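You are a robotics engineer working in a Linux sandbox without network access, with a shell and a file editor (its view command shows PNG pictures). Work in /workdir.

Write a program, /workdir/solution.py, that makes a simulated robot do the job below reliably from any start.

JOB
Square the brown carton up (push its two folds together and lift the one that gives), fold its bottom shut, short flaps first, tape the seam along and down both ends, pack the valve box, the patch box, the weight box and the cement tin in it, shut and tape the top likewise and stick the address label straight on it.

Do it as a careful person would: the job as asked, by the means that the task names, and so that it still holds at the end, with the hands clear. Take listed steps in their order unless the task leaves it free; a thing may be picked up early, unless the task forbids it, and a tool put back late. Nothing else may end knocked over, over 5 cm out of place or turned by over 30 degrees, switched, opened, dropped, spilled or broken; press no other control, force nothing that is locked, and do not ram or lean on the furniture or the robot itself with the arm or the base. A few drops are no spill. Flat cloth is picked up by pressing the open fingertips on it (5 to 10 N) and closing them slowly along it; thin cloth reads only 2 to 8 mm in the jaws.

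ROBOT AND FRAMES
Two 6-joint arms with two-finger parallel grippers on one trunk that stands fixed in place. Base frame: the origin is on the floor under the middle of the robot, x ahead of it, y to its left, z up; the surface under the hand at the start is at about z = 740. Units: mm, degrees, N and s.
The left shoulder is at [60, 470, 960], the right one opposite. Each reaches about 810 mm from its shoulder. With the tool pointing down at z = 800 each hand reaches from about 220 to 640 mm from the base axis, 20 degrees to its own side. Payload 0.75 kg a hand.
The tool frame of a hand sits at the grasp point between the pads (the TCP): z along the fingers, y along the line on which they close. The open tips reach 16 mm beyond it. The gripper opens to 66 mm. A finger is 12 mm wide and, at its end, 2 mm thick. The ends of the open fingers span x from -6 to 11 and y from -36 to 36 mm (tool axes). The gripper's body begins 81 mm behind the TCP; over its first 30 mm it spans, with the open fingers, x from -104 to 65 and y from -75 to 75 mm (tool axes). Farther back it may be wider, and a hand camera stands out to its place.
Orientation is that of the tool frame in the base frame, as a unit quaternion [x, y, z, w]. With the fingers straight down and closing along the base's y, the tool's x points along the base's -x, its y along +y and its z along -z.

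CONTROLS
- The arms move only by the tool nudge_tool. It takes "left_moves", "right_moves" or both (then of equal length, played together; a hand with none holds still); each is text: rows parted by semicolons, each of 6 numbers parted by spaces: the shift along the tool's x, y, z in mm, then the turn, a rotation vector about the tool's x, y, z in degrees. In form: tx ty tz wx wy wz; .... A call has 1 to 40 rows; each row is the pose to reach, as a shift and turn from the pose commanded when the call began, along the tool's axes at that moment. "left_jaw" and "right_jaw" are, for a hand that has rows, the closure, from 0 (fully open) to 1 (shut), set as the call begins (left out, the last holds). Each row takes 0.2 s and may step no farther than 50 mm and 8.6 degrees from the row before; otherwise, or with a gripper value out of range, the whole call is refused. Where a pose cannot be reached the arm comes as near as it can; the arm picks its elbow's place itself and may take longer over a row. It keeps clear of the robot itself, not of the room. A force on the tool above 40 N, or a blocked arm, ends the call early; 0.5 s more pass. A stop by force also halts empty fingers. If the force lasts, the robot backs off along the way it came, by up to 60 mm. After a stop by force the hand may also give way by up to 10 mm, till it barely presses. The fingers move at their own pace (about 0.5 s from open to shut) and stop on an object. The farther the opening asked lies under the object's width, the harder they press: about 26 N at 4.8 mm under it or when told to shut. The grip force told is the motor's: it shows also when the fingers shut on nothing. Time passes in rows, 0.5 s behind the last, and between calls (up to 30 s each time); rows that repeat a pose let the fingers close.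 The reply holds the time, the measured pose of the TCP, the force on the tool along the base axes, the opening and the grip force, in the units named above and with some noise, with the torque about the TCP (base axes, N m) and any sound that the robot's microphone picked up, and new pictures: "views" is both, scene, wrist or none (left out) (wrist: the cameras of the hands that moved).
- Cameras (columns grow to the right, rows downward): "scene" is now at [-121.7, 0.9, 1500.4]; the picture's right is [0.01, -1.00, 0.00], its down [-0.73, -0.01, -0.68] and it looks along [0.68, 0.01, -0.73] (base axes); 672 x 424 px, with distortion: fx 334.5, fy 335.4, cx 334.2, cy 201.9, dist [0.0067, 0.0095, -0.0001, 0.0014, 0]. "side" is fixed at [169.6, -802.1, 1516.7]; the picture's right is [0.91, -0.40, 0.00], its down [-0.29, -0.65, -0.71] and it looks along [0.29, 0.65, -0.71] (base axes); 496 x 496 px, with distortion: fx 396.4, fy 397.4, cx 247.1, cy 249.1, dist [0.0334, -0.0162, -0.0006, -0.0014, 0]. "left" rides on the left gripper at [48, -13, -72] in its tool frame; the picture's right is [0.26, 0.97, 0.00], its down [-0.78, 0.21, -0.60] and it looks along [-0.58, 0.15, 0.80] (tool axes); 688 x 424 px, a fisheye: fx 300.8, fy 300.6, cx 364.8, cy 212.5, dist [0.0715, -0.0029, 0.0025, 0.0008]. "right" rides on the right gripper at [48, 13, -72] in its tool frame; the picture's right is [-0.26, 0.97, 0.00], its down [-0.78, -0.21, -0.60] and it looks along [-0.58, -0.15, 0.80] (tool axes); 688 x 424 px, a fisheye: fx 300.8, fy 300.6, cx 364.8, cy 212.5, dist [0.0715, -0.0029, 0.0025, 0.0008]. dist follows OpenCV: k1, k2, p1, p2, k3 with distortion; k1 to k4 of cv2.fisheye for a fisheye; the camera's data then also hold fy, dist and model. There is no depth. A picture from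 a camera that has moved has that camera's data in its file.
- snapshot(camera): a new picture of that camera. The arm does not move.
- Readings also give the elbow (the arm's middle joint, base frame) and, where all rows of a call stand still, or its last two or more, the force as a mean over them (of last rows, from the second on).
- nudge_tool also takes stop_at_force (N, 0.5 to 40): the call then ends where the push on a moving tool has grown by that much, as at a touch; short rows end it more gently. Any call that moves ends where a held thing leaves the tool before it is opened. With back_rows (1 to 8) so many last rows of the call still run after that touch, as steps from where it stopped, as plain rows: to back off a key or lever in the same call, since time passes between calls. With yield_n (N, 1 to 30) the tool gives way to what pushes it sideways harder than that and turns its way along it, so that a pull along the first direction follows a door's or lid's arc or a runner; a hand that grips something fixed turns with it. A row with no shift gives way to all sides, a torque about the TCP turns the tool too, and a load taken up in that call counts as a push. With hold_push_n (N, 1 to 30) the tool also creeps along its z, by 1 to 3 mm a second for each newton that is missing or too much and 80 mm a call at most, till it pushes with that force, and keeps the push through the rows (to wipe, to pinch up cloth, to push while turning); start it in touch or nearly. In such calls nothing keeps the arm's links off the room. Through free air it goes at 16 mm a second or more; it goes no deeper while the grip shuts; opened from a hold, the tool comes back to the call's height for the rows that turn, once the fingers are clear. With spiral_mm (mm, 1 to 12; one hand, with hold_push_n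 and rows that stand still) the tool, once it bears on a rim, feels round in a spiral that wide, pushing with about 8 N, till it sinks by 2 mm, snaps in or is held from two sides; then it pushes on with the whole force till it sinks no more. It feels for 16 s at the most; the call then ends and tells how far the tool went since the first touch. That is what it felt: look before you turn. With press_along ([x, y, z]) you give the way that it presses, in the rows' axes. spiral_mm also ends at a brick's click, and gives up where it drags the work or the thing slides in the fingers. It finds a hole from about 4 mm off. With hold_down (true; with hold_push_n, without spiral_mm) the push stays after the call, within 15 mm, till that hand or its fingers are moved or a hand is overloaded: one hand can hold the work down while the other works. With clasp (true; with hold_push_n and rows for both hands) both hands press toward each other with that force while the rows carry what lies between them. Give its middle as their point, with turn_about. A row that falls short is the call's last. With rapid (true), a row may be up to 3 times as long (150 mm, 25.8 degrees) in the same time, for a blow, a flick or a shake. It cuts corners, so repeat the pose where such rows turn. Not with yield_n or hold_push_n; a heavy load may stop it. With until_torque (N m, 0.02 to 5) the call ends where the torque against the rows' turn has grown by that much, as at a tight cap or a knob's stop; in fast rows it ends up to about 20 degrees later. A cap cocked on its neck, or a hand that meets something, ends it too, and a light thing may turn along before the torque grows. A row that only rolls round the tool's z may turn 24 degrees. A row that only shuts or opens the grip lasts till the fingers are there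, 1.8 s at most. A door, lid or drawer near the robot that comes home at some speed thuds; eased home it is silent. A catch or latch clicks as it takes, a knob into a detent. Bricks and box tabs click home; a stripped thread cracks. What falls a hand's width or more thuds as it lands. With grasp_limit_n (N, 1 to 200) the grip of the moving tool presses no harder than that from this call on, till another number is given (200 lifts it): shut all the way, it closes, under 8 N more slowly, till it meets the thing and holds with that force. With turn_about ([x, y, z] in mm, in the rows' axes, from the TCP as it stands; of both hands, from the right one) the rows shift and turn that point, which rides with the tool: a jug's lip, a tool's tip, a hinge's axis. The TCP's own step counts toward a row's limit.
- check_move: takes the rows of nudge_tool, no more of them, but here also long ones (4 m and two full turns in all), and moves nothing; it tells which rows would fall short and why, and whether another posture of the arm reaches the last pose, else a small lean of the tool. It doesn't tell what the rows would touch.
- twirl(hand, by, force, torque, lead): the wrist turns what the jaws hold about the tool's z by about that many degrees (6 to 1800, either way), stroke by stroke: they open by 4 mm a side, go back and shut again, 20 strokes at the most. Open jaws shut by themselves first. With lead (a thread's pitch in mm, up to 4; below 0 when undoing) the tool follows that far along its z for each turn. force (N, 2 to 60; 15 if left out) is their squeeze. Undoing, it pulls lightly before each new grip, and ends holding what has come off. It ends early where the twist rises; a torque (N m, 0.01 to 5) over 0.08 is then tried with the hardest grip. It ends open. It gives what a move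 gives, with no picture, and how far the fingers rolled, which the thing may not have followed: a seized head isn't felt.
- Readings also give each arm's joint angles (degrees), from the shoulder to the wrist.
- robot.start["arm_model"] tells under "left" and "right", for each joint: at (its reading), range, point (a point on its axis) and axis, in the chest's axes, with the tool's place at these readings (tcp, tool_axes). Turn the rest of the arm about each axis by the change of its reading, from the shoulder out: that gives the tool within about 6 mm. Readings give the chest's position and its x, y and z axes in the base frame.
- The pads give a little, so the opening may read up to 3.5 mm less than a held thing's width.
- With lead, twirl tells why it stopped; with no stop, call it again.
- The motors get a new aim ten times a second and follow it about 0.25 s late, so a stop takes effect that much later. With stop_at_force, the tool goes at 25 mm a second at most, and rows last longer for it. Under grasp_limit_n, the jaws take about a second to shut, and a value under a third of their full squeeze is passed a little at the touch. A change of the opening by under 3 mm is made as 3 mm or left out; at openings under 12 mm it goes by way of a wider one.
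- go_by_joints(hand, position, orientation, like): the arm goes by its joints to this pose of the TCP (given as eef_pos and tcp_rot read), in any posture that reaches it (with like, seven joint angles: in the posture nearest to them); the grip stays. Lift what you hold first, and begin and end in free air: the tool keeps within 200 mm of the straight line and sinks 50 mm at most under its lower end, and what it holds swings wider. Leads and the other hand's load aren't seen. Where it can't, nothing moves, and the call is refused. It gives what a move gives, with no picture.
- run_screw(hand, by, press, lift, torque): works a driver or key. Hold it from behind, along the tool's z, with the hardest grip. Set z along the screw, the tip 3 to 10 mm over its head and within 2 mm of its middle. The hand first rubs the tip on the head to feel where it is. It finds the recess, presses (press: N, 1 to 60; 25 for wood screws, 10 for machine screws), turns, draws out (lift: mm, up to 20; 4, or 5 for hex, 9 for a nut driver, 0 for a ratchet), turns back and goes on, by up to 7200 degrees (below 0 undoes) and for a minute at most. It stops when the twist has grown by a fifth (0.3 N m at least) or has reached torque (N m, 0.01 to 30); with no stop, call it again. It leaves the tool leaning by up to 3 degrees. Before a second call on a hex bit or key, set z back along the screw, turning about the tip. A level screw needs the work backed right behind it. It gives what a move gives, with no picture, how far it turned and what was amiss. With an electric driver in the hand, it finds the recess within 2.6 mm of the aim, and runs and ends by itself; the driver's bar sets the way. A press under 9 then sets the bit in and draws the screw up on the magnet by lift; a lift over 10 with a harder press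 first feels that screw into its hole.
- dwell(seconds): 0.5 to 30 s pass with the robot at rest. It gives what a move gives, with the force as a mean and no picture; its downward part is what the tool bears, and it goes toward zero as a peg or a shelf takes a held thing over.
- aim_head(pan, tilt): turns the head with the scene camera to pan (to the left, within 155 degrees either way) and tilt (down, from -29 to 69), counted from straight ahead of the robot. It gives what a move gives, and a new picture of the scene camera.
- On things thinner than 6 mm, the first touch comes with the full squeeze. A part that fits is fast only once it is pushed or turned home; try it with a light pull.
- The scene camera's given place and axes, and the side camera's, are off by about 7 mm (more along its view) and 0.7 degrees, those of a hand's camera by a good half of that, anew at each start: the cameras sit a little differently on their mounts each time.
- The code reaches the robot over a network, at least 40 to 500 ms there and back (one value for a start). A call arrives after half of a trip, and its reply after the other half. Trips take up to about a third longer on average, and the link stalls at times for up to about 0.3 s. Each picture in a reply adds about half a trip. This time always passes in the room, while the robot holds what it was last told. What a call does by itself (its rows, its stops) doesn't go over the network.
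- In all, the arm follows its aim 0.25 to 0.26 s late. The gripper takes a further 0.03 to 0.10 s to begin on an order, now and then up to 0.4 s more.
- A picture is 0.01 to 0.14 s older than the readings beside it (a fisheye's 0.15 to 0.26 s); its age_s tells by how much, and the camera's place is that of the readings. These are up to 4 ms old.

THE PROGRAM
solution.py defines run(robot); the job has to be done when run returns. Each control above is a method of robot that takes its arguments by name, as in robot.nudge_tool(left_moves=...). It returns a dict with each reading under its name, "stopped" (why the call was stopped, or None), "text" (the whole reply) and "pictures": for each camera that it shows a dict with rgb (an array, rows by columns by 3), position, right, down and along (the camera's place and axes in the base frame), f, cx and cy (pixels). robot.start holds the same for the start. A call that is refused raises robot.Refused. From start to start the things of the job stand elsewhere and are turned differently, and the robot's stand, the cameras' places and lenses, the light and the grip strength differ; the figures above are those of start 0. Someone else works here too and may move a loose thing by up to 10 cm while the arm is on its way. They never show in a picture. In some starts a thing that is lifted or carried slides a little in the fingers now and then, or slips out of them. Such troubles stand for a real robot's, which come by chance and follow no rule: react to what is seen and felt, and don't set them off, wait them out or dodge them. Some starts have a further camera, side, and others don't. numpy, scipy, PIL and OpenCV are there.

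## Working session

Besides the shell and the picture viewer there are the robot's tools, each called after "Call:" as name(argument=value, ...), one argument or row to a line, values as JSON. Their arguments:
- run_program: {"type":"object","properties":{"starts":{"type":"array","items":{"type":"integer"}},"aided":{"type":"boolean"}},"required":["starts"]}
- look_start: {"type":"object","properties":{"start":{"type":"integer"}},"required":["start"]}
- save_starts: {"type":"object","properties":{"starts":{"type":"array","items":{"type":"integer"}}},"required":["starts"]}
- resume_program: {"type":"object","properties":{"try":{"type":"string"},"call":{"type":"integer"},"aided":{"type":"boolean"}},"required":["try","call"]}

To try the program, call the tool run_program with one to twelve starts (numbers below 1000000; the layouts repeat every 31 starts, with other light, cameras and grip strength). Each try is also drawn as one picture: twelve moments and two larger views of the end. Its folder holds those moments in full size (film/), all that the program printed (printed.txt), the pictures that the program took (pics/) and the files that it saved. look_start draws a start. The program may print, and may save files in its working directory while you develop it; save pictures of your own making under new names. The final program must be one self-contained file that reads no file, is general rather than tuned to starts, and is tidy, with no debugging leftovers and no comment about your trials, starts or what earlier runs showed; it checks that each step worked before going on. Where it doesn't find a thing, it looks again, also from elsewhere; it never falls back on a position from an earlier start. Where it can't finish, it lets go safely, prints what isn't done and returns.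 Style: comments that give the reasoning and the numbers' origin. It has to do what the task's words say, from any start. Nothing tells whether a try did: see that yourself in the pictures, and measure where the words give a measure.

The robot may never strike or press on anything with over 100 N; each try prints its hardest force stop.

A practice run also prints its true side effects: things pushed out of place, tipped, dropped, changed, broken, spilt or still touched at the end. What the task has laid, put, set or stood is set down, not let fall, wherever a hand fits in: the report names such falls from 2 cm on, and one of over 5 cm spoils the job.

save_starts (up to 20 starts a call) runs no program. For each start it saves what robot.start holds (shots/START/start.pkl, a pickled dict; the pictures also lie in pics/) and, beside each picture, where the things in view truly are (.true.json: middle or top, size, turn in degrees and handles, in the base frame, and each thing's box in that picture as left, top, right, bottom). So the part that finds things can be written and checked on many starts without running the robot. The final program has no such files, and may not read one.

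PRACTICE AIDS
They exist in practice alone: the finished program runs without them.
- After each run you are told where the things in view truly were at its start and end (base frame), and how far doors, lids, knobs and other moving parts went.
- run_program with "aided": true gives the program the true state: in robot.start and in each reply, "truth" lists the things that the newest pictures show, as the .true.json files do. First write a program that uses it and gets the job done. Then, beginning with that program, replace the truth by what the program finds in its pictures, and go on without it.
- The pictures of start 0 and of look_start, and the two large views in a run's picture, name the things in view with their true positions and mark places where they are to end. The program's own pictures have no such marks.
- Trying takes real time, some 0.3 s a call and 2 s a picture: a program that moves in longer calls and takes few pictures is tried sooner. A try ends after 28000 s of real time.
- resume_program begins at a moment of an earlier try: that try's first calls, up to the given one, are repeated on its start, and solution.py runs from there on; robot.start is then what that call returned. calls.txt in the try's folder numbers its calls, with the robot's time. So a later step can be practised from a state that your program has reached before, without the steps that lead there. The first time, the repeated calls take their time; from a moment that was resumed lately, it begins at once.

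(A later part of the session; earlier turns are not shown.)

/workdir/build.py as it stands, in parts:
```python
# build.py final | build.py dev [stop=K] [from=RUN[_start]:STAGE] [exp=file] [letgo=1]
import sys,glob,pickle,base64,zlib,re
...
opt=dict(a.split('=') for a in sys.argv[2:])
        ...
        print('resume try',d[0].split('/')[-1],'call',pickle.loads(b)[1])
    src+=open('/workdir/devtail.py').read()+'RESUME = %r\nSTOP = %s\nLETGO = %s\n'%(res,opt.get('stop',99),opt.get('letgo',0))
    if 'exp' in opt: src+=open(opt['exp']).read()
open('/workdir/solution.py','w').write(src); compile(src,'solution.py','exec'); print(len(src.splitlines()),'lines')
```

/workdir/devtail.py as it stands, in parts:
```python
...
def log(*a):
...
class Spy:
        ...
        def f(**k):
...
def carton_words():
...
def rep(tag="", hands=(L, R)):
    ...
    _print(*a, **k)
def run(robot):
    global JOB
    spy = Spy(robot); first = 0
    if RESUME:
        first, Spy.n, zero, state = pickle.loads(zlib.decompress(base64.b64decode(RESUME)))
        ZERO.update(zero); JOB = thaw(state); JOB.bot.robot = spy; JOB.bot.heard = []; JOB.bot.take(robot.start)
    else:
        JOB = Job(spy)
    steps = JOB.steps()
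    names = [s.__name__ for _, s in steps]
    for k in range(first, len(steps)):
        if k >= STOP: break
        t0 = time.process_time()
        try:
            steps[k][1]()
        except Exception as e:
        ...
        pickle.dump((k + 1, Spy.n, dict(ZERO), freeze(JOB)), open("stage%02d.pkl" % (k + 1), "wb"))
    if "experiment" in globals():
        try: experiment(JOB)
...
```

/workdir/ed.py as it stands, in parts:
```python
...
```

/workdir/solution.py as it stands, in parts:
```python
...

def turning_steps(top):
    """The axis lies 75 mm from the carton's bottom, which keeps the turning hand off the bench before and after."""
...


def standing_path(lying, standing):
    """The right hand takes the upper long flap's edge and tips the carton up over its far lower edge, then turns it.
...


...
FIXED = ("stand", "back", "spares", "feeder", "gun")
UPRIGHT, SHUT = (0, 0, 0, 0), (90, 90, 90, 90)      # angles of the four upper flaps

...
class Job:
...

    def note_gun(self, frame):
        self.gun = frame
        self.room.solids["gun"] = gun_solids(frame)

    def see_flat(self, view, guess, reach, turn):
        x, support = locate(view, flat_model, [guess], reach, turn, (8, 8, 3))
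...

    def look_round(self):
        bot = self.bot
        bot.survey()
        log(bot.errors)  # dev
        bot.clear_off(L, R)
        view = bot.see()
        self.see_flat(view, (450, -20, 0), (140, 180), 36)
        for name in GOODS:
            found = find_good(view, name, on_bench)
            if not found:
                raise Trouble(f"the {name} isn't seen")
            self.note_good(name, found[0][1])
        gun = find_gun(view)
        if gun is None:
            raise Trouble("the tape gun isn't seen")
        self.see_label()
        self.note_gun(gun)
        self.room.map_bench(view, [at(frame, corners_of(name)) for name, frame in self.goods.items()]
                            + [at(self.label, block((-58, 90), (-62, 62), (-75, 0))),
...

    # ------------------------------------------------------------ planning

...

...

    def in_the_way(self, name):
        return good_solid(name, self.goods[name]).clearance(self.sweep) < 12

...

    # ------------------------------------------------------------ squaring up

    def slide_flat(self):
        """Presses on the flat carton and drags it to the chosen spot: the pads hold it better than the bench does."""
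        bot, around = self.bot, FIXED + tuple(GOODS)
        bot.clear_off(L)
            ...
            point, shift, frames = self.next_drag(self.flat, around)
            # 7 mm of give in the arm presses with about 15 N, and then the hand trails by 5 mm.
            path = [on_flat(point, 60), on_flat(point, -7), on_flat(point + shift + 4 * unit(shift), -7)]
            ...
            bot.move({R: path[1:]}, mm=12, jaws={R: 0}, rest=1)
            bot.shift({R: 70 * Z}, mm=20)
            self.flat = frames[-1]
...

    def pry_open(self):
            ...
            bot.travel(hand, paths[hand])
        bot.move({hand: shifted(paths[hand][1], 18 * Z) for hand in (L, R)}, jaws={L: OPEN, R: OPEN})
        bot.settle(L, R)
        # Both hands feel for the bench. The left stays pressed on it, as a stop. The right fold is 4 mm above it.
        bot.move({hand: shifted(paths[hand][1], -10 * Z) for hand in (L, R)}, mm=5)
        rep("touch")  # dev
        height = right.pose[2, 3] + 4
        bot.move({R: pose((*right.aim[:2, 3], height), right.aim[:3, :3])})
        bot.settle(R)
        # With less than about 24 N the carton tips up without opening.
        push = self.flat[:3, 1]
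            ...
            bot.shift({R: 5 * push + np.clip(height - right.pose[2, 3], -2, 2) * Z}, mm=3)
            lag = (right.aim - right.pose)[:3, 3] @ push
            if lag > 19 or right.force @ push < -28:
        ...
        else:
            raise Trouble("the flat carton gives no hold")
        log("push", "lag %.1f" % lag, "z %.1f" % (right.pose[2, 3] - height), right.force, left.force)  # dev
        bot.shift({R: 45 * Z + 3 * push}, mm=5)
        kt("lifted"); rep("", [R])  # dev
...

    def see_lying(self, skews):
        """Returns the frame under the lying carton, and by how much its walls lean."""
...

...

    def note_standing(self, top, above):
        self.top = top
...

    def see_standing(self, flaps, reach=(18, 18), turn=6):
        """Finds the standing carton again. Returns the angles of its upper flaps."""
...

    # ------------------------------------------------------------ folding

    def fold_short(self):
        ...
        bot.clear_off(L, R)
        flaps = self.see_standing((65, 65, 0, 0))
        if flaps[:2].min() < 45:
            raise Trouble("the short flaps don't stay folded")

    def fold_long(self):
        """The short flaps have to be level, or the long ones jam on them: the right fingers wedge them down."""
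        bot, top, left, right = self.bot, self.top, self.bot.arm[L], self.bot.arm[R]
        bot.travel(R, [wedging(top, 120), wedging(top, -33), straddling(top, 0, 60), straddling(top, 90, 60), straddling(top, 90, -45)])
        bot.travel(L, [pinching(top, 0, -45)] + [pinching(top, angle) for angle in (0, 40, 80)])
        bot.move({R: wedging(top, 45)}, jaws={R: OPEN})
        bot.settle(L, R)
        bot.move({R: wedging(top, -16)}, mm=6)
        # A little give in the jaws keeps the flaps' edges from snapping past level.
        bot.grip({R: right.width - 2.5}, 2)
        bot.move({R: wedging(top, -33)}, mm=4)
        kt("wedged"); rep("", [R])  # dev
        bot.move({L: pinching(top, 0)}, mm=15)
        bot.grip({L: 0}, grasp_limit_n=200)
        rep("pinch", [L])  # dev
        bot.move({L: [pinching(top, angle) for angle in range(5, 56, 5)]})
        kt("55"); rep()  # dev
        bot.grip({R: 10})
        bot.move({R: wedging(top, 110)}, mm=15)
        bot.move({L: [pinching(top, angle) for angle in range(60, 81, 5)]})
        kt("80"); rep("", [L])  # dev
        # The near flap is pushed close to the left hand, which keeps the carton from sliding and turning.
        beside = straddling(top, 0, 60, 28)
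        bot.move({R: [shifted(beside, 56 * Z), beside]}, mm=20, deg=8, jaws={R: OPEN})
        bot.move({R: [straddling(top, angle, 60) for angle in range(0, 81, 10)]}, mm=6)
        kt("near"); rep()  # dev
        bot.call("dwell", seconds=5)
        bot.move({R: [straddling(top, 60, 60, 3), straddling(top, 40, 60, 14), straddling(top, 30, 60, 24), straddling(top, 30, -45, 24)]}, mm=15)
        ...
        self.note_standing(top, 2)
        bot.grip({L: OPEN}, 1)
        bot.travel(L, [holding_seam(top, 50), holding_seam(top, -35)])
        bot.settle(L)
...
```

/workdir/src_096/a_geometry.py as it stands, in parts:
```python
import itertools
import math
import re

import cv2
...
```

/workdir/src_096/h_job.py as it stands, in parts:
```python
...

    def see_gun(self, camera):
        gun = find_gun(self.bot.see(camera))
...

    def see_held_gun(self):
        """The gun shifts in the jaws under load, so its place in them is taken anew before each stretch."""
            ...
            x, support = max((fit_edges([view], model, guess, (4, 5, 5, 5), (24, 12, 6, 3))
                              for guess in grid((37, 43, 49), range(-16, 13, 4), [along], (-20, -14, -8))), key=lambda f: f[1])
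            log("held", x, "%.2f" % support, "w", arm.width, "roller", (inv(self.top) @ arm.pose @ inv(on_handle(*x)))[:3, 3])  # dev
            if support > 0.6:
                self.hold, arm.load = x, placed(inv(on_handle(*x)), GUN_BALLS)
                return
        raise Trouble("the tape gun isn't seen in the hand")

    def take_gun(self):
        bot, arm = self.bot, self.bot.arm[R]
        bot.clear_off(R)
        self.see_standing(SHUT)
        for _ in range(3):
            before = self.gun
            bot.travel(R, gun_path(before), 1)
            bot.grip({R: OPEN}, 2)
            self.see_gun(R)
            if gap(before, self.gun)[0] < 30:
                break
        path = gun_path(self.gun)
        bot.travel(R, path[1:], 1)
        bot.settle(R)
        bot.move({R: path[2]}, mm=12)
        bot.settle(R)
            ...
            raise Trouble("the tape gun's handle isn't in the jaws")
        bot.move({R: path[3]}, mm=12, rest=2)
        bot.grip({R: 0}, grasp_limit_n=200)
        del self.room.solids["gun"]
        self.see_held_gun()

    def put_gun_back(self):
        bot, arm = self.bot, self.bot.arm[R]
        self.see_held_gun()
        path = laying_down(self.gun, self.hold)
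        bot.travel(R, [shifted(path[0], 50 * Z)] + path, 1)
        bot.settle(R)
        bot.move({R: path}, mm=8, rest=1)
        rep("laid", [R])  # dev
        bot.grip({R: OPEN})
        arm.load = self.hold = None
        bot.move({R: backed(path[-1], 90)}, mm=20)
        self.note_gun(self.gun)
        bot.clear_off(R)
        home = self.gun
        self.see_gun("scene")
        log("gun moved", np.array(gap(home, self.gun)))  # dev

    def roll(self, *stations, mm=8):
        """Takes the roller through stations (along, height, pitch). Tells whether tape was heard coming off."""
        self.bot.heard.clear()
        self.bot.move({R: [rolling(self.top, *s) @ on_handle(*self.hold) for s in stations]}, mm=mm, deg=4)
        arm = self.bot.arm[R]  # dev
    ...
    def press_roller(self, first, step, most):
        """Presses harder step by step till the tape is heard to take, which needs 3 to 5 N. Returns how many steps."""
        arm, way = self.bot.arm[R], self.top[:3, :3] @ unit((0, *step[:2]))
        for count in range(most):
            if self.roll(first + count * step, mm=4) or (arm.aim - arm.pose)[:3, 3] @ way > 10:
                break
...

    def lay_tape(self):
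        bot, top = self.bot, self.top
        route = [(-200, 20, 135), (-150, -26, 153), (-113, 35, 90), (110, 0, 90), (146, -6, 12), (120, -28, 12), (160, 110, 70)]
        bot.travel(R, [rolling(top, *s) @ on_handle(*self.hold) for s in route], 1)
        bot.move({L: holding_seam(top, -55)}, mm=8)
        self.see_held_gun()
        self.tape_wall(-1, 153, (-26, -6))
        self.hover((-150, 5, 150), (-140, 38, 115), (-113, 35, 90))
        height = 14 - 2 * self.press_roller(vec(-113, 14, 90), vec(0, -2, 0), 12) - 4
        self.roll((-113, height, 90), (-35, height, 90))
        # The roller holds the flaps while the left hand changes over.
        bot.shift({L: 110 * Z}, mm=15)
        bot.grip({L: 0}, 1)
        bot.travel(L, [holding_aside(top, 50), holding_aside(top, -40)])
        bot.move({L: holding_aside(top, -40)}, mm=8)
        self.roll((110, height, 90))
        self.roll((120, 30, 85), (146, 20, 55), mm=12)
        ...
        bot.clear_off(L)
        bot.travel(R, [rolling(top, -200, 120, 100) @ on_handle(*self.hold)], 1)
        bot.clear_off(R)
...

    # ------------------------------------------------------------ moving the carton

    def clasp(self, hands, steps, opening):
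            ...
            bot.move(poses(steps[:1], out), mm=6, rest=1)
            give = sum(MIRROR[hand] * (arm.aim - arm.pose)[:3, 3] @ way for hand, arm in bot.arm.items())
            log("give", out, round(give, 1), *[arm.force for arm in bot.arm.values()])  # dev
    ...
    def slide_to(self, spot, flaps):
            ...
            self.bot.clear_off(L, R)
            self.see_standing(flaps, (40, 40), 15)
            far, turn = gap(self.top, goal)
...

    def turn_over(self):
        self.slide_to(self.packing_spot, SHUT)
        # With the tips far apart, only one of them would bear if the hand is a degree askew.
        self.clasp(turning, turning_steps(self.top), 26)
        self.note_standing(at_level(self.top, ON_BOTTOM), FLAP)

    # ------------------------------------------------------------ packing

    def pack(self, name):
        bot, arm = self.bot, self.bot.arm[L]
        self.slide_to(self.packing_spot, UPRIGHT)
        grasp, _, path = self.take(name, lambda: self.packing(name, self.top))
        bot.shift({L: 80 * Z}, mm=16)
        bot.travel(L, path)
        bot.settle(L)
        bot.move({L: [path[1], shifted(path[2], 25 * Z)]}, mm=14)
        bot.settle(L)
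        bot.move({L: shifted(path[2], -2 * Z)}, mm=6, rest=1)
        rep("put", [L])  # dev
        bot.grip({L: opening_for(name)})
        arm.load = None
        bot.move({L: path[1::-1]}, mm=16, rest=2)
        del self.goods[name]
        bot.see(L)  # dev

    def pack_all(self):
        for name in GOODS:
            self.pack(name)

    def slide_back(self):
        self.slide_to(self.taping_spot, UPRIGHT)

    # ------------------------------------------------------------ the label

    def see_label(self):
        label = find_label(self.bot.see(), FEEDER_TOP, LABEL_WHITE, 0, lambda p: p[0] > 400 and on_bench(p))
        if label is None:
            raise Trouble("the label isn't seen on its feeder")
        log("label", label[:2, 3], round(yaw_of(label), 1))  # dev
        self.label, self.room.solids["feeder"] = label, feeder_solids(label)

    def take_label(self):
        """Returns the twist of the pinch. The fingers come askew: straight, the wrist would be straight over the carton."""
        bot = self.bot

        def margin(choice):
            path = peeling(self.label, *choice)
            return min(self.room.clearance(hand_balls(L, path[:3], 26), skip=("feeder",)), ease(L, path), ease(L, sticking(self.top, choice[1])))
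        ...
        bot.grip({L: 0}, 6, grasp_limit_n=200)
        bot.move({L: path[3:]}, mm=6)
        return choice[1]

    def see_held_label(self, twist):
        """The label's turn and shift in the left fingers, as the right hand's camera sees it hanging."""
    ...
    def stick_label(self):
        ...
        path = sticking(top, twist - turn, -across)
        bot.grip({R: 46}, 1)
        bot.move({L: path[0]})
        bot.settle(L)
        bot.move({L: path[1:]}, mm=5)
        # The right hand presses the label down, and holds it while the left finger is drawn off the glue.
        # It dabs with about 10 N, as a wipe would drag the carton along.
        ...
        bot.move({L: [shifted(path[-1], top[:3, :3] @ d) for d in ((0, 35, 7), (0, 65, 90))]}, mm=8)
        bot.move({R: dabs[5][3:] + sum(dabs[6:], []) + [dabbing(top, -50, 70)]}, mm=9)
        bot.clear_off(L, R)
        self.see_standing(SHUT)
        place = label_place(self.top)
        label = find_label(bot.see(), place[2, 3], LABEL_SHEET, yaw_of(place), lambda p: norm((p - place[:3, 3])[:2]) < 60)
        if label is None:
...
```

```bash
cd /workdir && cat > e2.py <<'E'
from ed import *
cut('f','def turning_steps','def standing_path','''def turning_steps(top, first=180):
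    """The axis lies 75 mm from the carton's bottom, which keeps the turning hand off the bench before and after."""
    steps = [(115 if first == 180 else 88, first)] + [(190, roll) for roll in range(first, -1, -15)] + [(88, 0), (73, 0)]
    return [(at_level(top, height), roll) for height, roll in steps]


''')
cut('g','UPRIGHT, SHUT =','    def note_gun','''# Angles of the four upper flaps: standing, shut, and as they spring back while they are folded one after the other.
UPRIGHT, SHUT = (0, 0, 0, 0), (90, 90, 90, 90)
HALF_FOLDED = ((65, 65, 0, 0), (75, 75, 40, 0), (75, 75, 40, 40))
# Where the hands' cameras search for what the head's doesn't find.
LEFT_SPOTS = grid((330, 470, 600), (150, -100))
RIGHT_SPOTS = grid((440, 300, 580), (-680, -420))


def on_bench(point):
    return 200 < point[0] < 690 and -620 < point[1] < 700


class Job:
    def __init__(self, robot):
        self.bot = Mover(robot)
        self.goods, self.tumbled, self.carried = {}, set(), None
        self.gun = self.gun_home = self.hold = self.label = self.twist = self.flat = self.top = None
        self.squaring_spot = self.taping_spot = self.packing_spot = self.sweep = None
        self.again = self.opened = False

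    @property
    def room(self):
        return self.bot.room

    def steps(self):
        def shutting(side):
            return [(f"fold the {side}'s short flaps", self.fold_short), (f"fold the {side}'s long flaps", self.fold_long),
                    (f"tape the {side}", self.lay_tape), (f"put the gun back and check the {side}'s tape", self.finish_taping)]

        return ([("calibrate", self.bot.survey), ("find the things", self.look_round), ("make room", self.make_room),
                 ("square the carton up", self.square_up), ("stand it up", self.stand_up)]
                + shutting("bottom") + [("turn the carton over", self.turn_over)]
                + [(f"pack the {name}", functools.partial(self.pack, name)) for name in SIZES]
                + [("slide the carton back", self.slide_back)] + shutting("top")
                + [("stick the label on", self.stick_label), ("check the label", self.check_label)])

    def attempt(self, step, count=4):
        """Each step begins from how things are, so after trouble it can be done again."""
        for k in range(count):
            self.again = k > 0
            try:
                if self.again:
                    self.recover()
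                return step()
            except Trouble as trouble:
                print("again:", trouble, [(f.name, f.lineno) for f in traceback.extract_tb(trouble.__traceback__)][1:4])  # dev
                if k == count - 1:
                    raise

    def recover(self):
        """Takes the hands out of touch, and sets a carried good down again or finds where it fell."""
        self.bot.back_off(R)
        if not self.holding_shut():
            self.bot.back_off(L)
        if self.carried and self.bot.arm[L].load is not None:
            self.set_down(self.carried[0])
        self.carried = None
        for name in [name for name in self.goods if name not in self.room.solids]:
            self.tumbled.add(name)
            self.see_good(name)

    def let_go(self):
        """Leaves everything lying and the hands clear, as far as that can still be done."""
        for step in (self.recover, self.put_gun_back, lambda: self.bot.back_off(L), lambda: self.bot.clear_off(L, R)):
            with contextlib.suppress(Trouble):
                step()

    # ------------------------------------------------------------ looking

    def note_good(self, good):
        self.goods[good.name] = good
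        self.room.solids[good.name] = [good_solid(good)]
        t = Spy.T.get(good.name)  # dev
        log(good.name, good.size, good.frame[:2, 3], round(yaw_of(good.frame)), t and ("err", good.frame[:2, 3] - t["centre"][:2], round(wrap(yaw_of(good.frame) - t["yaw"], 180)), t["tilt"]))  # dev

    def see_good(self, name):
        """Finds a good on the bench, or else in the open carton, and then strikes it off."""
        packing = self.top is not None and self.top[2, 3] < TABLE + ON_BOTTOM + 1 and self.top[2, 2] > 0.9
        for view in self.bot.views(L, [self.top[:2, 3]] * int(packing) + list(LEFT_SPOTS)):
            for miss, good in find_good(view, name, on_bench, name in self.tumbled):
                if packing and np.all(np.abs(at(inv(self.top), good.frame[:3, 3])[:2]) < (HALF_SHORT, HALF_LONG)):
                    log(name, "in carton", good.size, at(inv(self.top), good.frame[:3, 3]), "%.1f" % miss)  # dev
                    del self.goods[name]
                    return self.room.solids.pop(name, None)
                if miss < 4.5:
                    return self.note_good(good)
        raise Trouble(f"the {name} isn't seen")

''')
sub('g','''        self.room.solids["gun"] = gun_solids(frame)
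''','''        self.room.solids["gun"] = gun_solids(frame)
        log("gun", frame[:3, 3], round(yaw_of(frame)), frame[2, 2])  # dev
''')
cut('g','    def look_round','    # ------------------------------------------------------------ planning','''    def look_round(self):
        bot = self.bot
        log(bot.errors)  # dev
        if self.again:
            bot.call("aim_head", pan=random.uniform(-14, -2), tilt=random.uniform(48, 56))
        bot.clear_off(L, R)
        view = bot.see()
        self.see_flat(view, (450, -20, 0), (140, 180), 36)
        self.see_label()
        for name in SIZES:
            self.see_good(name)
        if not self.see_gun():
            raise Trouble("the tape gun isn't seen")
        self.room.map_bench(view, [at(good.frame, good.corners) for good in self.goods.values()]
                            + [at(self.label, block((-58, 90), (-62, 62), (-75, 0))),
                               at(self.gun, np.vstack([ring(-105, 59, 56, (-29, 29)), HANDLE, block((-180, 12), (-12, 32), (-29, 26))]))])

''')
cut('g','    def in_the_way','    # ------------------------------------------------------------ squaring up','''    def in_the_way(self, good):
        return good_solid(good).clearance(self.sweep) < 12

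    def awkward(self, good):
        """Whether the good is easier to take now than it will be when it is to be packed."""
        holds = self.holds(good)
        return holds and not self.packing(good, self.packing_spot, min(8, holds[0][0] - 3))

    def holds(self, good, top=None, gone=()):
        """The grasps that there are room and reach for: (score, slant, grasp, wrist's bend), best first.
        The open carton stands at top, and the goods named in gone are packed."""
        found = []
        for slant, grasp in grasps(good):
            path = taking(good.frame @ grasp)
            balls = hand_balls(L, path[:3] + [backed(path[2], 20)], good.opening)
            room = self.room.clearance(balls, skip=(good.name, "carton", *gone))
            room = room if top is None else min(room, carton_solid(top, FLAP).clearance(balls))
            # The balls are some mm fatter than the fingers.
            if room > -4:
                found += [(min(room, 10) + min(slack, 15) / 3, slant, grasp, np.sign(q[4])) for slack, q in ways(L, path) if slack > 2]
        return sorted(found, key=lambda f: -f[0])

    def packing(self, good, top, least=-4):
        """A grasp, the wrist's bend and the way into the carton, or None. The good should come down nearly level."""
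        wanted = SLOTS[good.name][2]
        holds = self.holds(good, top, list(SIZES)[:list(SIZES).index(good.name)])
        for score, slant, grasp, bend in sorted(holds, key=lambda h: abs(h[1] - wanted) / 2 - h[0]):
            if abs(slant - wanted) < 20 and score > least:
                return grasp, bend, packing_path(top, good, grasp)
        return None

    def parking(self, good, top=None):
        """A grasp, the wrist's bend and the nearest place out of the way from where the good can be packed, or None."""
        here, room, holds = good.frame, self.room, self.holds(good, top)
        yaws = (yaw_of(here),) if good.round else (-40, 0, 45, 90, 140, 180, -135, -90)
        spots = grid(np.arange(room.front + 35, 620, 15), np.arange(60, room.left - 30, 15), yaws)
        others = [name for name in self.goods if name != good.name] + ["stand"]
        for spot in sorted(spots, key=lambda s: norm(s[:2] - here[:2, 3]) + 0.3 * abs(wrap(s[2] - yaw_of(here)))) if holds else ():
            there = good.moved(level(*spot))
            balls = placed(there.frame, good_balls(good))
            if (balls[:, 0].min() < room.front + 12 or balls[:, 1].max() > room.left - 15 or room.clearance(balls, only=FIXED) < 14
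                    or room.clearance(balls, only=others) < 28 or good_solid(there).clearance(self.sweep) < 22
                    or not self.packing(there, self.packing_spot, 12)):
                continue
            again = [hold for hold in self.holds(there) if hold[0] > 9]
            for _, _, grasp, bend in holds:
                if any(np.allclose(grasp, hold[2]) and bend == hold[3] for hold in again):
                    return grasp, bend, there
        return None

    def take(self, name, choose):
        """Grasps a good. choose(good) gives (grasp, wrist's bend, where it is to go); that last is returned.

        The hand's camera looks last, as the good may have been moved while the arm was on its way."""
        bot, arm = self.bot, self.bot.arm[L]
        for look in range(4):
            before = self.goods[name]
            choice = choose(before)
            if choice is None:
                raise Trouble(f"no way to take the {name}")
            grasp, bend, goal = choice
            bot.travel(L, taking(before.frame @ grasp), bend)
            bot.grip({L: before.opening}, 2)
            found = find_good(bot.see(L), name, lambda p: norm(p[:2] - before.frame[:2, 3]) < 130, name in self.tumbled)
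            if found and found[0][0] < 3.5:
                good = found[0][1]
                turn = 0 if good.round else wrap(yaw_of(good.frame) - yaw_of(before.frame), 180)
                self.note_good(good.moved(level(*good.frame[:2, 3], yaw_of(before.frame) + turn)))
                if good.size == before.size and gap(good.frame, before.frame)[0] < 15 and abs(turn) < 12:
                    break
            elif look < 3:
                self.see_good(name)
        else:
            # The fingers may hide a good from their own camera; the head's fit is then good enough for the jaws.
            if self.goods[name] is not before:
                raise Trouble(f"the {name} isn't seen clearly")
        good = self.goods[name]
        path = taking(good.frame @ grasp)
        bot.move({L: path[1]})
        bot.settle(L)
        bot.move({L: path[2]}, mm=12)
        bot.settle(L)
        rep("at good", [L])  # dev
        del self.room.solids[name]
        # Enough for the heaviest good, and gentle on the boxes.
        bot.grip({L: 0}, 7, grasp_limit_n=15)
        rep("gripped", [L])  # dev
        if not good.size[1] - 12 < arm.width < good.opening - 3:
            raise Trouble(f"the {name} isn't in the jaws")
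        arm.carry(placed(inv(grasp), good_balls(good)))
        self.carried = good, grasp, bend
        bot.move({L: path[3]}, mm=16)
        return goal

    def release(self):
        self.bot.arm[L].load = None
        self.bot.grip({L: self.carried[0].opening})
        self.carried = None

    def set_down(self, there):
        bot, (_, grasp, bend) = self.bot, self.carried
        tool = there.frame @ grasp
        bot.travel(L, [shifted(tool, 80 * Z), tool], bend)
        bot.move({L: shifted(tool, 15 * Z)}, mm=16)
        bot.settle(L)
        bot.move({L: shifted(tool, -3 * Z)}, mm=6)
        rep("put", [L])  # dev
        self.release()
        bot.move({L: taking(tool)[1::-1]}, mm=20)
        self.note_good(there)

    def make_room(self):
        self.plan()
        unmoved = list(self.goods.values())
        while True:
            waiting = sorted(filter(self.in_the_way, unmoved), key=lambda good: -good.frame[1, 3])
            # A good that is hemmed in is freed by moving its nearest neighbour.
            near = sorted(unmoved, key=lambda good: gap(good.frame, waiting[0].frame)[0]) if waiting else []
            good = next((good for good in waiting + list(filter(self.awkward, unmoved)) + near if self.parking(good)), None)
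            if good is None:
                break
            self.set_down(self.take(good.name, self.parking))
            unmoved.remove(good)
        if waiting:
            raise Trouble(f"the {waiting[0].name} can't be moved out of the way")

''')
sub('g','FIXED + tuple(GOODS)','FIXED + tuple(SIZES)')
cut('g','            # 7 mm of give in the arm','            bot.shift({R: 70','''            bot.travel(R, [on_flat(point, 60), on_flat(point, -7), on_flat(point + shift, -7)])
            bot.move({R: on_flat(point, 2)}, mm=12, jaws={R: 0})
            # 6 mm of give in the arm presses with about 14 N, and then the hand trails by 4 mm.
            bot.press({R: -3 * Z}, {R: 5})
            bot.shift({R: shift + 4 * unit(shift)}, mm=12, rest=1)
''')
cut('g','''        bot.move({hand: shifted(paths[hand][1], 18 * Z)''','''        height = right.pose''','''        bot.move({hand: shifted(paths[hand][1], 18 * Z) for hand in (L, R)}, jaws={L: OPEN, R: OPEN})
        bot.settle(L, R)
        # Both hands feel for the bench. The left stays pressed on it, as a stop. The right fold is 4 mm above it.
        bot.shift({L: -18 * Z, R: -18 * Z}, mm=6)
        bot.press({L: -2.5 * Z, R: -2 * Z}, {L: 5.5, R: 3})
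        rep("touch")  # dev
        if max(at(arm.pose, TIP * Z)[2] for arm in (left, right)) > TABLE + 11:
            raise Trouble("a hand has come down on the flat carton")
''')
cut('g','''            lag = (right.aim - right.pose)''','''                break
        else:
            raise Trouble("the flat carton gives''','''            if right.lag(push) > 19 or right.force @ push < -28:
''')
sub('g','"lag %.1f" % lag,','"lag %.1f" % right.lag(push),')
cut('g','    def see_lying','    def note_standing','''    def fit_lying(self, view, skews):
        home = lying_spot(self.flat)
        guesses = [(*at(home, (0, HALF_SHORT * sin(skew), 0))[:2], yaw_of(home), skew) for skew in skews]
        return locate(view, lying_model, guesses, *(((90, 90), 30) if self.again else ((36, 60), 9)), (8, 8, 3, 8))

    def see_lying(self, skews):
        """Returns the frame under the lying carton, and by how much its walls lean."""
        self.bot.clear_off(L, R)
        x, support = self.fit_lying(self.bot.see(), skews)
        log("lying", x, "%.2f" % support, carton_words())  # dev
        if support < 0.4:
            raise Trouble("the opened carton isn't seen")
        self.top = lying_frame(x)
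        wide = 125 + abs(HALF_SHORT * sin(x[3]))
        self.room.solids["carton"] = [Solid(level(*x[:3]), (-140, -wide, 0), (140, wide, 180))]
        return level(*x[:3]) @ pose(-HALF_SHORT * sin(x[3]) * Y), x[3]

    def square_up(self):
        """The creases keep about 0.7 of a bend that is held, more or less by the card; so bend, look and bend again."""
        bot, end = self.bot, 126
        if not self.opened:
            self.slide_flat()
            self.flat, self.opened = self.pry_open(), True
            self.room.solids["carton"] = [Solid(lying_spot(self.flat), (-150, -150, 0), (150, 150, 180))]
            self.bend(self.flat @ pose(-120 * Y), 90, end)
        for _ in range(5):
            base, skew = self.see_lying((-30, -15, 0, 15))
            if abs(skew) < 4:
                return
            end = min(150, end - 0.8 * skew) if skew < 0 else 55
            path = [shearing(base, 90 + skew, out, skew > 0) for out in (40, 0)]
            for hand in (L, R):
                bot.travel(hand, [shifted(path[0][hand], 50 * Z), path[0][hand], shearing(lying_spot(self.flat), end, 0, skew > 0)[hand]])
            bot.move({hand: [step[hand] for step in path] for hand in (L, R)}, mm=15, jaws={L: OPEN, R: OPEN})
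            self.bend(base, 90 + skew, end)
        raise Trouble("the carton won't stay square")

    def stand_up(self):
        bot = self.bot
        if self.again:
            bot.clear_off(L, R)
            view = bot.see()
            if self.fit_standing(view, self.taping_spot, [UPRIGHT], 2)[1] > self.fit_lying(view, [0])[1]:
                self.top = self.taping_spot
                return self.slide_to(self.taping_spot, UPRIGHT)
            self.square_up()
        path = standing_path(self.top, self.taping_spot)
        bot.grip({R: 44}, 1)
        bot.travel(R, path)
        bot.settle(R)
        bot.move({R: path[1]}, mm=15)
        bot.grip({R: 0})
        rep("pinched", [R])  # dev
        bot.move({R: path[2:-1]}, mm=12, deg=4, rest=2)
        kt("up"); rep("", [R])  # dev
        bot.grip({R: 30})
        bot.move({R: path[-1]}, mm=15)
        self.note_standing(self.taping_spot, FLAP)
        bot.clear_off(R)
        self.see_standing(UPRIGHT, doubt=1)

''')
cut('g','    def see_standing','    # ------------------------------------------------------------ folding','''    def fit_standing(self, view, top, guesses, doubt):
        """guesses: for the upper flaps. The greater the doubt (0 to 2), the farther round top the carton is sought."""
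        reach, turn = ((18, 6), (42, 15), (108, 30))[doubt]
        guesses = [(*top[:2, 3], yaw_of(top), 0, *flaps) for flaps in guesses]
        return locate(view, standing_model(top[2, 3] - TABLE), guesses, (reach, reach), turn, (8, 8, 3, 3, 8, 8, 8, 8))

    def see_standing(self, *guesses, doubt=0):
        """Finds the standing carton again. Returns the angles of its upper flaps."""
        x, support = self.fit_standing(self.bot.see(), self.top, guesses, 2 if self.again else doubt)
        log("standing", x, "%.2f" % support, carton_words())  # dev
        if support < 0.4:
            raise Trouble("the carton isn't seen standing")
        self.note_standing(level(*x[:3], self.top[2, 3]), FLAP * cos(np.abs(x[4:]).min()))
        return x[4:]

    def see_flaps(self):
        self.bot.clear_off(L, R)
        return self.see_standing(UPRIGHT, *HALF_FOLDED)

''')
sub('g','''        bot = self.bot
        arcs =''','''        bot = self.bot
        if self.again:
            self.see_flaps()
        arcs =''')
sub('g','''        flaps = self.see_standing((65, 65, 0, 0))
        if flaps[:2].min() < 45:''','''        if self.see_standing(HALF_FOLDED[0])[:2].min() < 45:''')
cut('g','    def fold_long','        kt("55")','''    def fold_long(self):
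        """The short flaps have to be level, or the long ones jam on them: the right fingers wedge them down.
        That is no longer needed once the far flap leans over them."""
        far = 0
        if self.again:
            self.bot.back_off(L)
            flaps = self.see_flaps()
            far = flaps[2] * (flaps[2] > 15)
            if not far and flaps[:2].min() < 45:
                self.fold_short()
        bot, top, right = self.bot, self.top, self.bot.arm[R]
        bot.travel(R, [wedging(top, 120), wedging(top, -33), straddling(top, 0, 60), straddling(top, 90, 60), straddling(top, 90, -45)])
        bot.travel(L, [pinching(top, far, -45)] + [pinching(top, angle) for angle in (far, 55, 80)])
        bot.grip({L: OPEN, R: OPEN}, 1)
        if not far:
            bot.move({R: wedging(top, 45)})
            bot.settle(L, R)
            bot.move({R: wedging(top, -16)}, mm=6)
            # A little give in the jaws keeps the flaps' edges from snapping past level.
            bot.grip({R: right.width - 2.5}, 2)
            bot.move({R: wedging(top, -33)}, mm=4)
            kt("wedged"); rep("", [R])  # dev
        bot.move({L: pinching(top, far)}, mm=15)
        bot.grip({L: 0}, grasp_limit_n=200)
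        rep("pinch", [L])  # dev
        bot.move({L: [pinching(top, angle) for angle in np.linspace(far, 55, 12)]})
''')
cut('g','''        bot.grip({L: OPEN}, 1)
        bot.travel(L, [holding_seam''',None,'''        self.hold_shut()
        kt("held"); rep()  # dev
        bot.shift({R: 70 * Z}, mm=12)
        if not self.holding_shut():
            raise Trouble("the long flaps don't lie flat")

    def hold_shut(self):
        bot = self.bot
        bot.grip({L: OPEN}, 1)
        bot.travel(L, [holding_seam(self.top, 50), holding_seam(self.top, -55)])
        bot.settle(L)
        bot.move({L: holding_seam(self.top, -30)}, mm=8, rest=2)

    def holding_shut(self):
        """Whether the left fingertips are on the seam, no higher than flaps that lie flat would let them be."""
        if self.top is None:
            return False
        x, y, z = at(inv(self.top) @ self.bot.arm[L].pose, TIP * Z)
        log("seam hold", vec(x, y, z))  # dev
        return abs(x) < 20 and abs(y - 20) < 30 and -12 < z < 14
''')

# ---- h
cut('h','    def see_gun','    def see_held_gun','''    def see_gun(self, *views):
        """Looks for the gun lying as it should: in the given pictures, and then in the head's and the right hand's."""
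        gun = next((gun for gun in map(find_gun, itertools.chain(views, self.bot.views(R, RIGHT_SPOTS[:2]))) if gun is not None), None)
        if gun is not None:
            self.note_gun(gun)
        return gun is not None

    def fetch_gun(self):
        """Lays the gun back where it belongs after it has slipped out."""
        bot, home = self.bot, self.gun_home
        if self.see_gun() and gap(self.gun, home)[0] < 35 and gap(self.gun, home)[1] < 15:
            return
        self.room.solids.pop("gun", None)
        gun = next((gun for gun in map(find_fallen_gun, bot.views(R, RIGHT_SPOTS)) if gun is not None), None)
        if gun is None:
            raise Trouble("the tape gun isn't found")
        for look in range(2):
            self.note_gun(gun)
            paths = (fetching(gun, home, *choice) for choice in itertools.product((-275, -255, -232), (0, 20, -20), (1, -1), (0, 360)))
            path = max(paths, key=lambda p: min(6, ease(R, p), self.room.clearance(hand_balls(R, p, 50), skip=("gun",))))
            bot.travel(R, path)
            bot.grip({R: 50}, 3)
            closer = None if look else find_fallen_gun(bot.see(R))
            gun = gun if closer is None else closer
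        bot.settle(R)
        bot.move({R: path[1]}, mm=12)
        del self.room.solids["gun"]
        bot.grip({R: 0}, 7, grasp_limit_n=200)
        if abs(bot.arm[R].width - 22) > 5:
            raise Trouble("the tape gun's handle isn't in the jaws")
        bot.move({R: path[2:]}, mm=12, deg=5)
        bot.grip({R: 50})
        bot.move({R: backed(path[-1], 90)}, mm=20)
        if not self.see_gun():
            raise Trouble("the tape gun doesn't lie right")

''')
sub('h','[along], (-20, -14, -8))','[along], (-20, -14, -8, -2))')
sub('h','''                self.hold, arm.load = x, placed(inv(on_handle(*x)), GUN_BALLS)
''','''                self.hold = x
                arm.carry(placed(inv(on_handle(*x)), GUN_BALLS))
''')
cut('h','    def take_gun','        path = gun_path(self.gun)','''    def take_gun(self):
        bot, arm = self.bot, self.bot.arm[R]
        if "gun" not in self.room.solids:
            self.fetch_gun()
        for _ in range(3):
            before = self.gun
            bot.travel(R, gun_path(before), 1)
            bot.grip({R: OPEN}, 2)
            if not self.see_gun(bot.see(R)):
                del self.room.solids["gun"]
                raise Trouble("the tape gun isn't seen")
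            if gap(before, self.gun)[0] < 30:
                break
        self.gun_home = self.gun
''')
cut('h','''        bot.move({R: path[3]}, mm=12, rest=2)''','    def roll(','''        del self.room.solids["gun"]
        self.hold = vec(48, 0, -194, -9)
        arm.carry(placed(inv(on_handle(*self.hold)), GUN_BALLS))
        bot.move({R: path[3]}, mm=12, rest=2)
        bot.grip({R: 0}, grasp_limit_n=200)
        self.see_held_gun()

    def put_gun_back(self):
        bot, arm = self.bot, self.bot.arm[R]
        if arm.load is not None:
            with contextlib.suppress(Trouble):
                self.see_held_gun()
            path = laying_down(self.gun_home, self.hold)
            bot.travel(R, [shifted(path[0], 50 * Z)] + path, 1)
            bot.settle(R)
            bot.move({R: path}, mm=8, rest=1)
            rep("laid", [R])  # dev
            arm.load = None
            bot.grip({R: OPEN})
            bot.move({R: backed(path[-1], 90)}, mm=20)
        if self.gun_home is not None:
            self.fetch_gun()

''')
sub('h','''        arm, way = self.bot.arm[R], self.top[:3, :3] @ unit((0, *step[:2]))
        for count in range(most):
            if self.roll(first + count * step, mm=4) or (arm.aim - arm.pose)[:3, 3] @ way > 10:''','''        for count in range(most):
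            if self.roll(first + count * step, mm=4) or self.bot.arm[R].lag(self.top[:3, :3] @ (0, *step[:2])) > 10:''')
sub('h','''    def lay_tape(self):
        bot, top = self.bot, self.top
''','''    def lay_tape(self):
        bot = self.bot
        bot.clear_off(R)
        if self.holding_shut():
            self.see_standing(SHUT)
        else:
            bot.clear_off(L)
            if self.see_standing(SHUT, HALF_FOLDED[2])[2:].min() > 75:
                self.hold_shut()
            else:
                self.put_gun_back()
                self.fold_long()
        if bot.arm[R].load is None:
            self.take_gun()
        top = self.top
''')
cut('h','''        bot.travel(R, [rolling(top, -200, 120, 100)''','    # ------------------------------------------------------------ moving','''
    def tape_is_whole(self):
        """The head sees the top and the near end; the right hand looks at the far end, and at the top once more."""
        bot = self.bot
        bot.clear_off(L, R)
        self.see_standing(SHUT, HALF_FOLDED[2])
        top, along_top, down_ends = self.top, grid([0], np.linspace(-110, 110, 12), [2]), grid([0], (125, -125), (-12, -31))
        eyes = [at(top, (aside_by, -250, 190)) for aside_by in (0, -50, -100, -150)]
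        views = filter(None, [bot.see(), bot.look_from(R, eyes, at(top, -100 * Y))])
        marks = np.array([tape_marks(view, top, np.vstack([along_top, down_ends])) for view in views])
        log("tape", (100 * marks).round())  # dev
        return marks.max(0)[:12].min() > 0.04 and marks.max(0)[12:].min() > 0.2

    def finish_taping(self):
        """A gap in the tape gets a second strip over it."""
        for strips in range(3):
            self.put_gun_back()
            if self.tape_is_whole():
                return
            print("tape has a gap")  # dev
            if strips < 2:
                self.lay_tape()
        raise Trouble("the tape has a gap")

''')
sub('h','''MIRROR[hand] * (arm.aim - arm.pose)[:3, 3] @ way''','''arm.lag(MIRROR[hand] * way)''')
sub('h','self.see_standing(flaps, (40, 40), 15)','self.see_standing(flaps, doubt=1)')
cut('h','    def turn_over','    def slide_back','''    def turn_over(self):
        roll, middle = 180, at_level(self.top, ON_FLAPS)
        if self.again:
            self.bot.clear_off(L, R)
            view = self.bot.see()
            fits = {180: self.fit_standing(view, middle, [SHUT], 2), 0: self.fit_standing(view, at_level(middle, ON_BOTTOM), [UPRIGHT], 2),
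                    90: locate(view, half_turned_model, [(*middle[:2, 3], yaw_of(middle))], (108, 108), 30, (8, 8, 3))}
            log("turned", fits)  # dev
            roll = max(fits, key=lambda roll: fits[roll][1])
            middle = level(*fits[roll][0][:3], middle[2, 3]) @ pose(24 * X * (roll == 90))
            self.note_standing(middle, FLAP * (roll == 0))
        if roll == 180:
            self.slide_to(self.packing_spot, SHUT)
        if roll:
            # With the tips far apart, only one of them would bear if the hand is a degree askew.
            self.clasp(turning, turning_steps(self.top, roll), 26)
        self.note_standing(at_level(self.top, ON_BOTTOM), FLAP)
        self.bot.clear_off(L, R)
        self.see_standing(UPRIGHT, doubt=1)

    # ------------------------------------------------------------ packing

    def pack(self, name):
        bot = self.bot
        if name not in self.goods:
            return
        self.slide_to(self.packing_spot, UPRIGHT)
        # A good that has slipped or been moved may first need a better place, and the carton out of the way for that.
        if not self.packing(self.goods[name], self.top):
            if not self.parking(self.goods[name], self.top):
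                self.slide_back()
            self.set_down(self.take(name, lambda good: self.parking(good, self.top)))
            self.slide_to(self.packing_spot, UPRIGHT)
        path = self.take(name, lambda good: self.packing(good, self.top))
        bot.travel(L, path)
        bot.settle(L)
        bot.move({L: [path[1], shifted(path[2], 25 * Z)]}, mm=14)
        bot.settle(L)
        bot.move({L: shifted(path[2], -2 * Z)}, mm=6, rest=1)
        rep("put", [L])  # dev
        self.release()
        bot.move({L: path[1::-1]}, mm=16)
        self.see_good(name)
        if name in self.goods:
            raise Trouble(f"the {name} isn't in the carton")

''')
sub('h','''        """Returns the twist of the pinch. The fingers come askew: straight, the wrist would be straight over the carton."""''',
 '''        """The fingers come askew by the twist; without it, the wrist would be straight over the carton."""''')
sub('h','''        bot.move({L: path[3:]}, mm=6)
        return choice[1]
''','''        bot.move({L: path[3:]}, mm=6)
        bot.arm[L].carry(points_as_balls([(0, 0, 60)], 10))
        self.twist = choice[1]
''')
cut('h','    def see_held_label','        bot.grip({R: 46}, 1)','''    def see_held_label(self):
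        """The label's turn and shift in the left fingers, as the right hand's camera sees it hanging."""
        bot, top = self.bot, self.top
        bot.grip({R: OPEN}, 1)
        bot.travel(L, sticking(top, self.twist))
        pinch = bot.arm[L].aim @ inv(on_label(0, self.twist)) @ pose((15 - LABEL_HALF[0]) * X)
        for along, height in ((125, 85), (140, 70), (110, 100)):
            bot.travel(R, [dabbing(top, along, height), dabbing(top, 45, 0), dabbing(top, -50, 0)])
            bot.settle(L, R)
            bot.grip({L: 0}, 1)
            view, model = bot.see(R), held_label_model(bot.arm[L].pose @ inv(bot.arm[L].aim) @ pinch)
            x, support = max((fit_edges([view], model, guess, (6, 6, 8, 6), (24, 12, 6, 3))
                              for guess in grid((-6, 6), [0], (-12, 0, 12), (10, 17))), key=lambda f: f[1])
            log("held label", x, "%.2f" % support)  # dev
            if support > 0.45:
                return x[2], x[1]
        # If it is still on its feeder, the fingers have missed it.
        bot.clear_off(R, L)
        self.see_label()
        bot.arm[L].load = None
        raise Trouble("the label isn't in the fingers")

    def stick_label(self):
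        bot = self.bot
        if self.label is None:
            return
        if bot.arm[L].load is None:
            bot.clear_off(L, R)
            self.see_standing(SHUT)
            self.take_label()
        top = self.top
        turn, across = self.see_held_label()
        path = sticking(top, self.twist - turn, -across)
''')
sub('h','''        bot.move({L: path[1:]}, mm=5)
''','''        self.label = bot.arm[L].load = None
        bot.move({L: path[1:]}, mm=5)
''')
sub('h','''[dabbing(top, -50, 70)]}, mm=9)
''','''[dabbing(top, -50, 70)]}, mm=9)

    def check_label(self):
        bot = self.bot
''')
s=open('src/h_job.py').read()+'''

def run(robot):
    job = Job(robot)
    steps = job.steps()
    for k, (_, step) in enumerate(steps):
        try:
            job.attempt(step)
        except Trouble as trouble:
            job.let_go()
            print(f"Stopped, as {trouble}. Not done: {'; '.join(words for words, _ in steps[k:])}.")
            return
    print("Done: the carton is packed, taped and labelled.")
'''
open('src/h_job.py','w').write(s)
sub('a','import itertools\n','import contextlib\nimport functools\nimport itertools\n')
sub('a','import re\n','import random\nimport re\n')
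sub('devtail.py','names = [s.__name__ for _, s in steps]','names = [w for w, _ in steps]')
sub('devtail.py','            steps[k][1]()','            JOB.attempt(steps[k][1], TRIES)')
sub('devtail.py','''    if "experiment" in globals():''','''    _print("reached step", min(STOP, len(steps)))
    if "experiment" in globals():''')
sub('build.py',"LETGO = %s\\n'%(res,opt.get('stop',99),opt.get('letgo',0))","LETGO = %s\\nTRIES = %s\\n'%(res,opt.get('stop',99),opt.get('letgo',0),opt.get('tries',4))")
E
python3 e2.py; grep -n -E "GOODS|corners_of|opening_for|tries\(" src/*.py; head -20 src/a_geometry.py; python3 build.py dev; python3 -m pyflakes solution.py 2>&1 | head
```

```text
import contextlib
import functools
import itertools
import math
import random
import re

import cv2
import numpy as np
from scipy import ndimage
from scipy.optimize import least_squares
from scipy.spatial.transform import Rotation

L, R = "left", "right"
X, Y, Z = np.eye(3)
TABLE = 740.0


class Trouble(Exception):
    """A step did not do what it should."""
2536 lines
python3.13: No module named pyflakes
```

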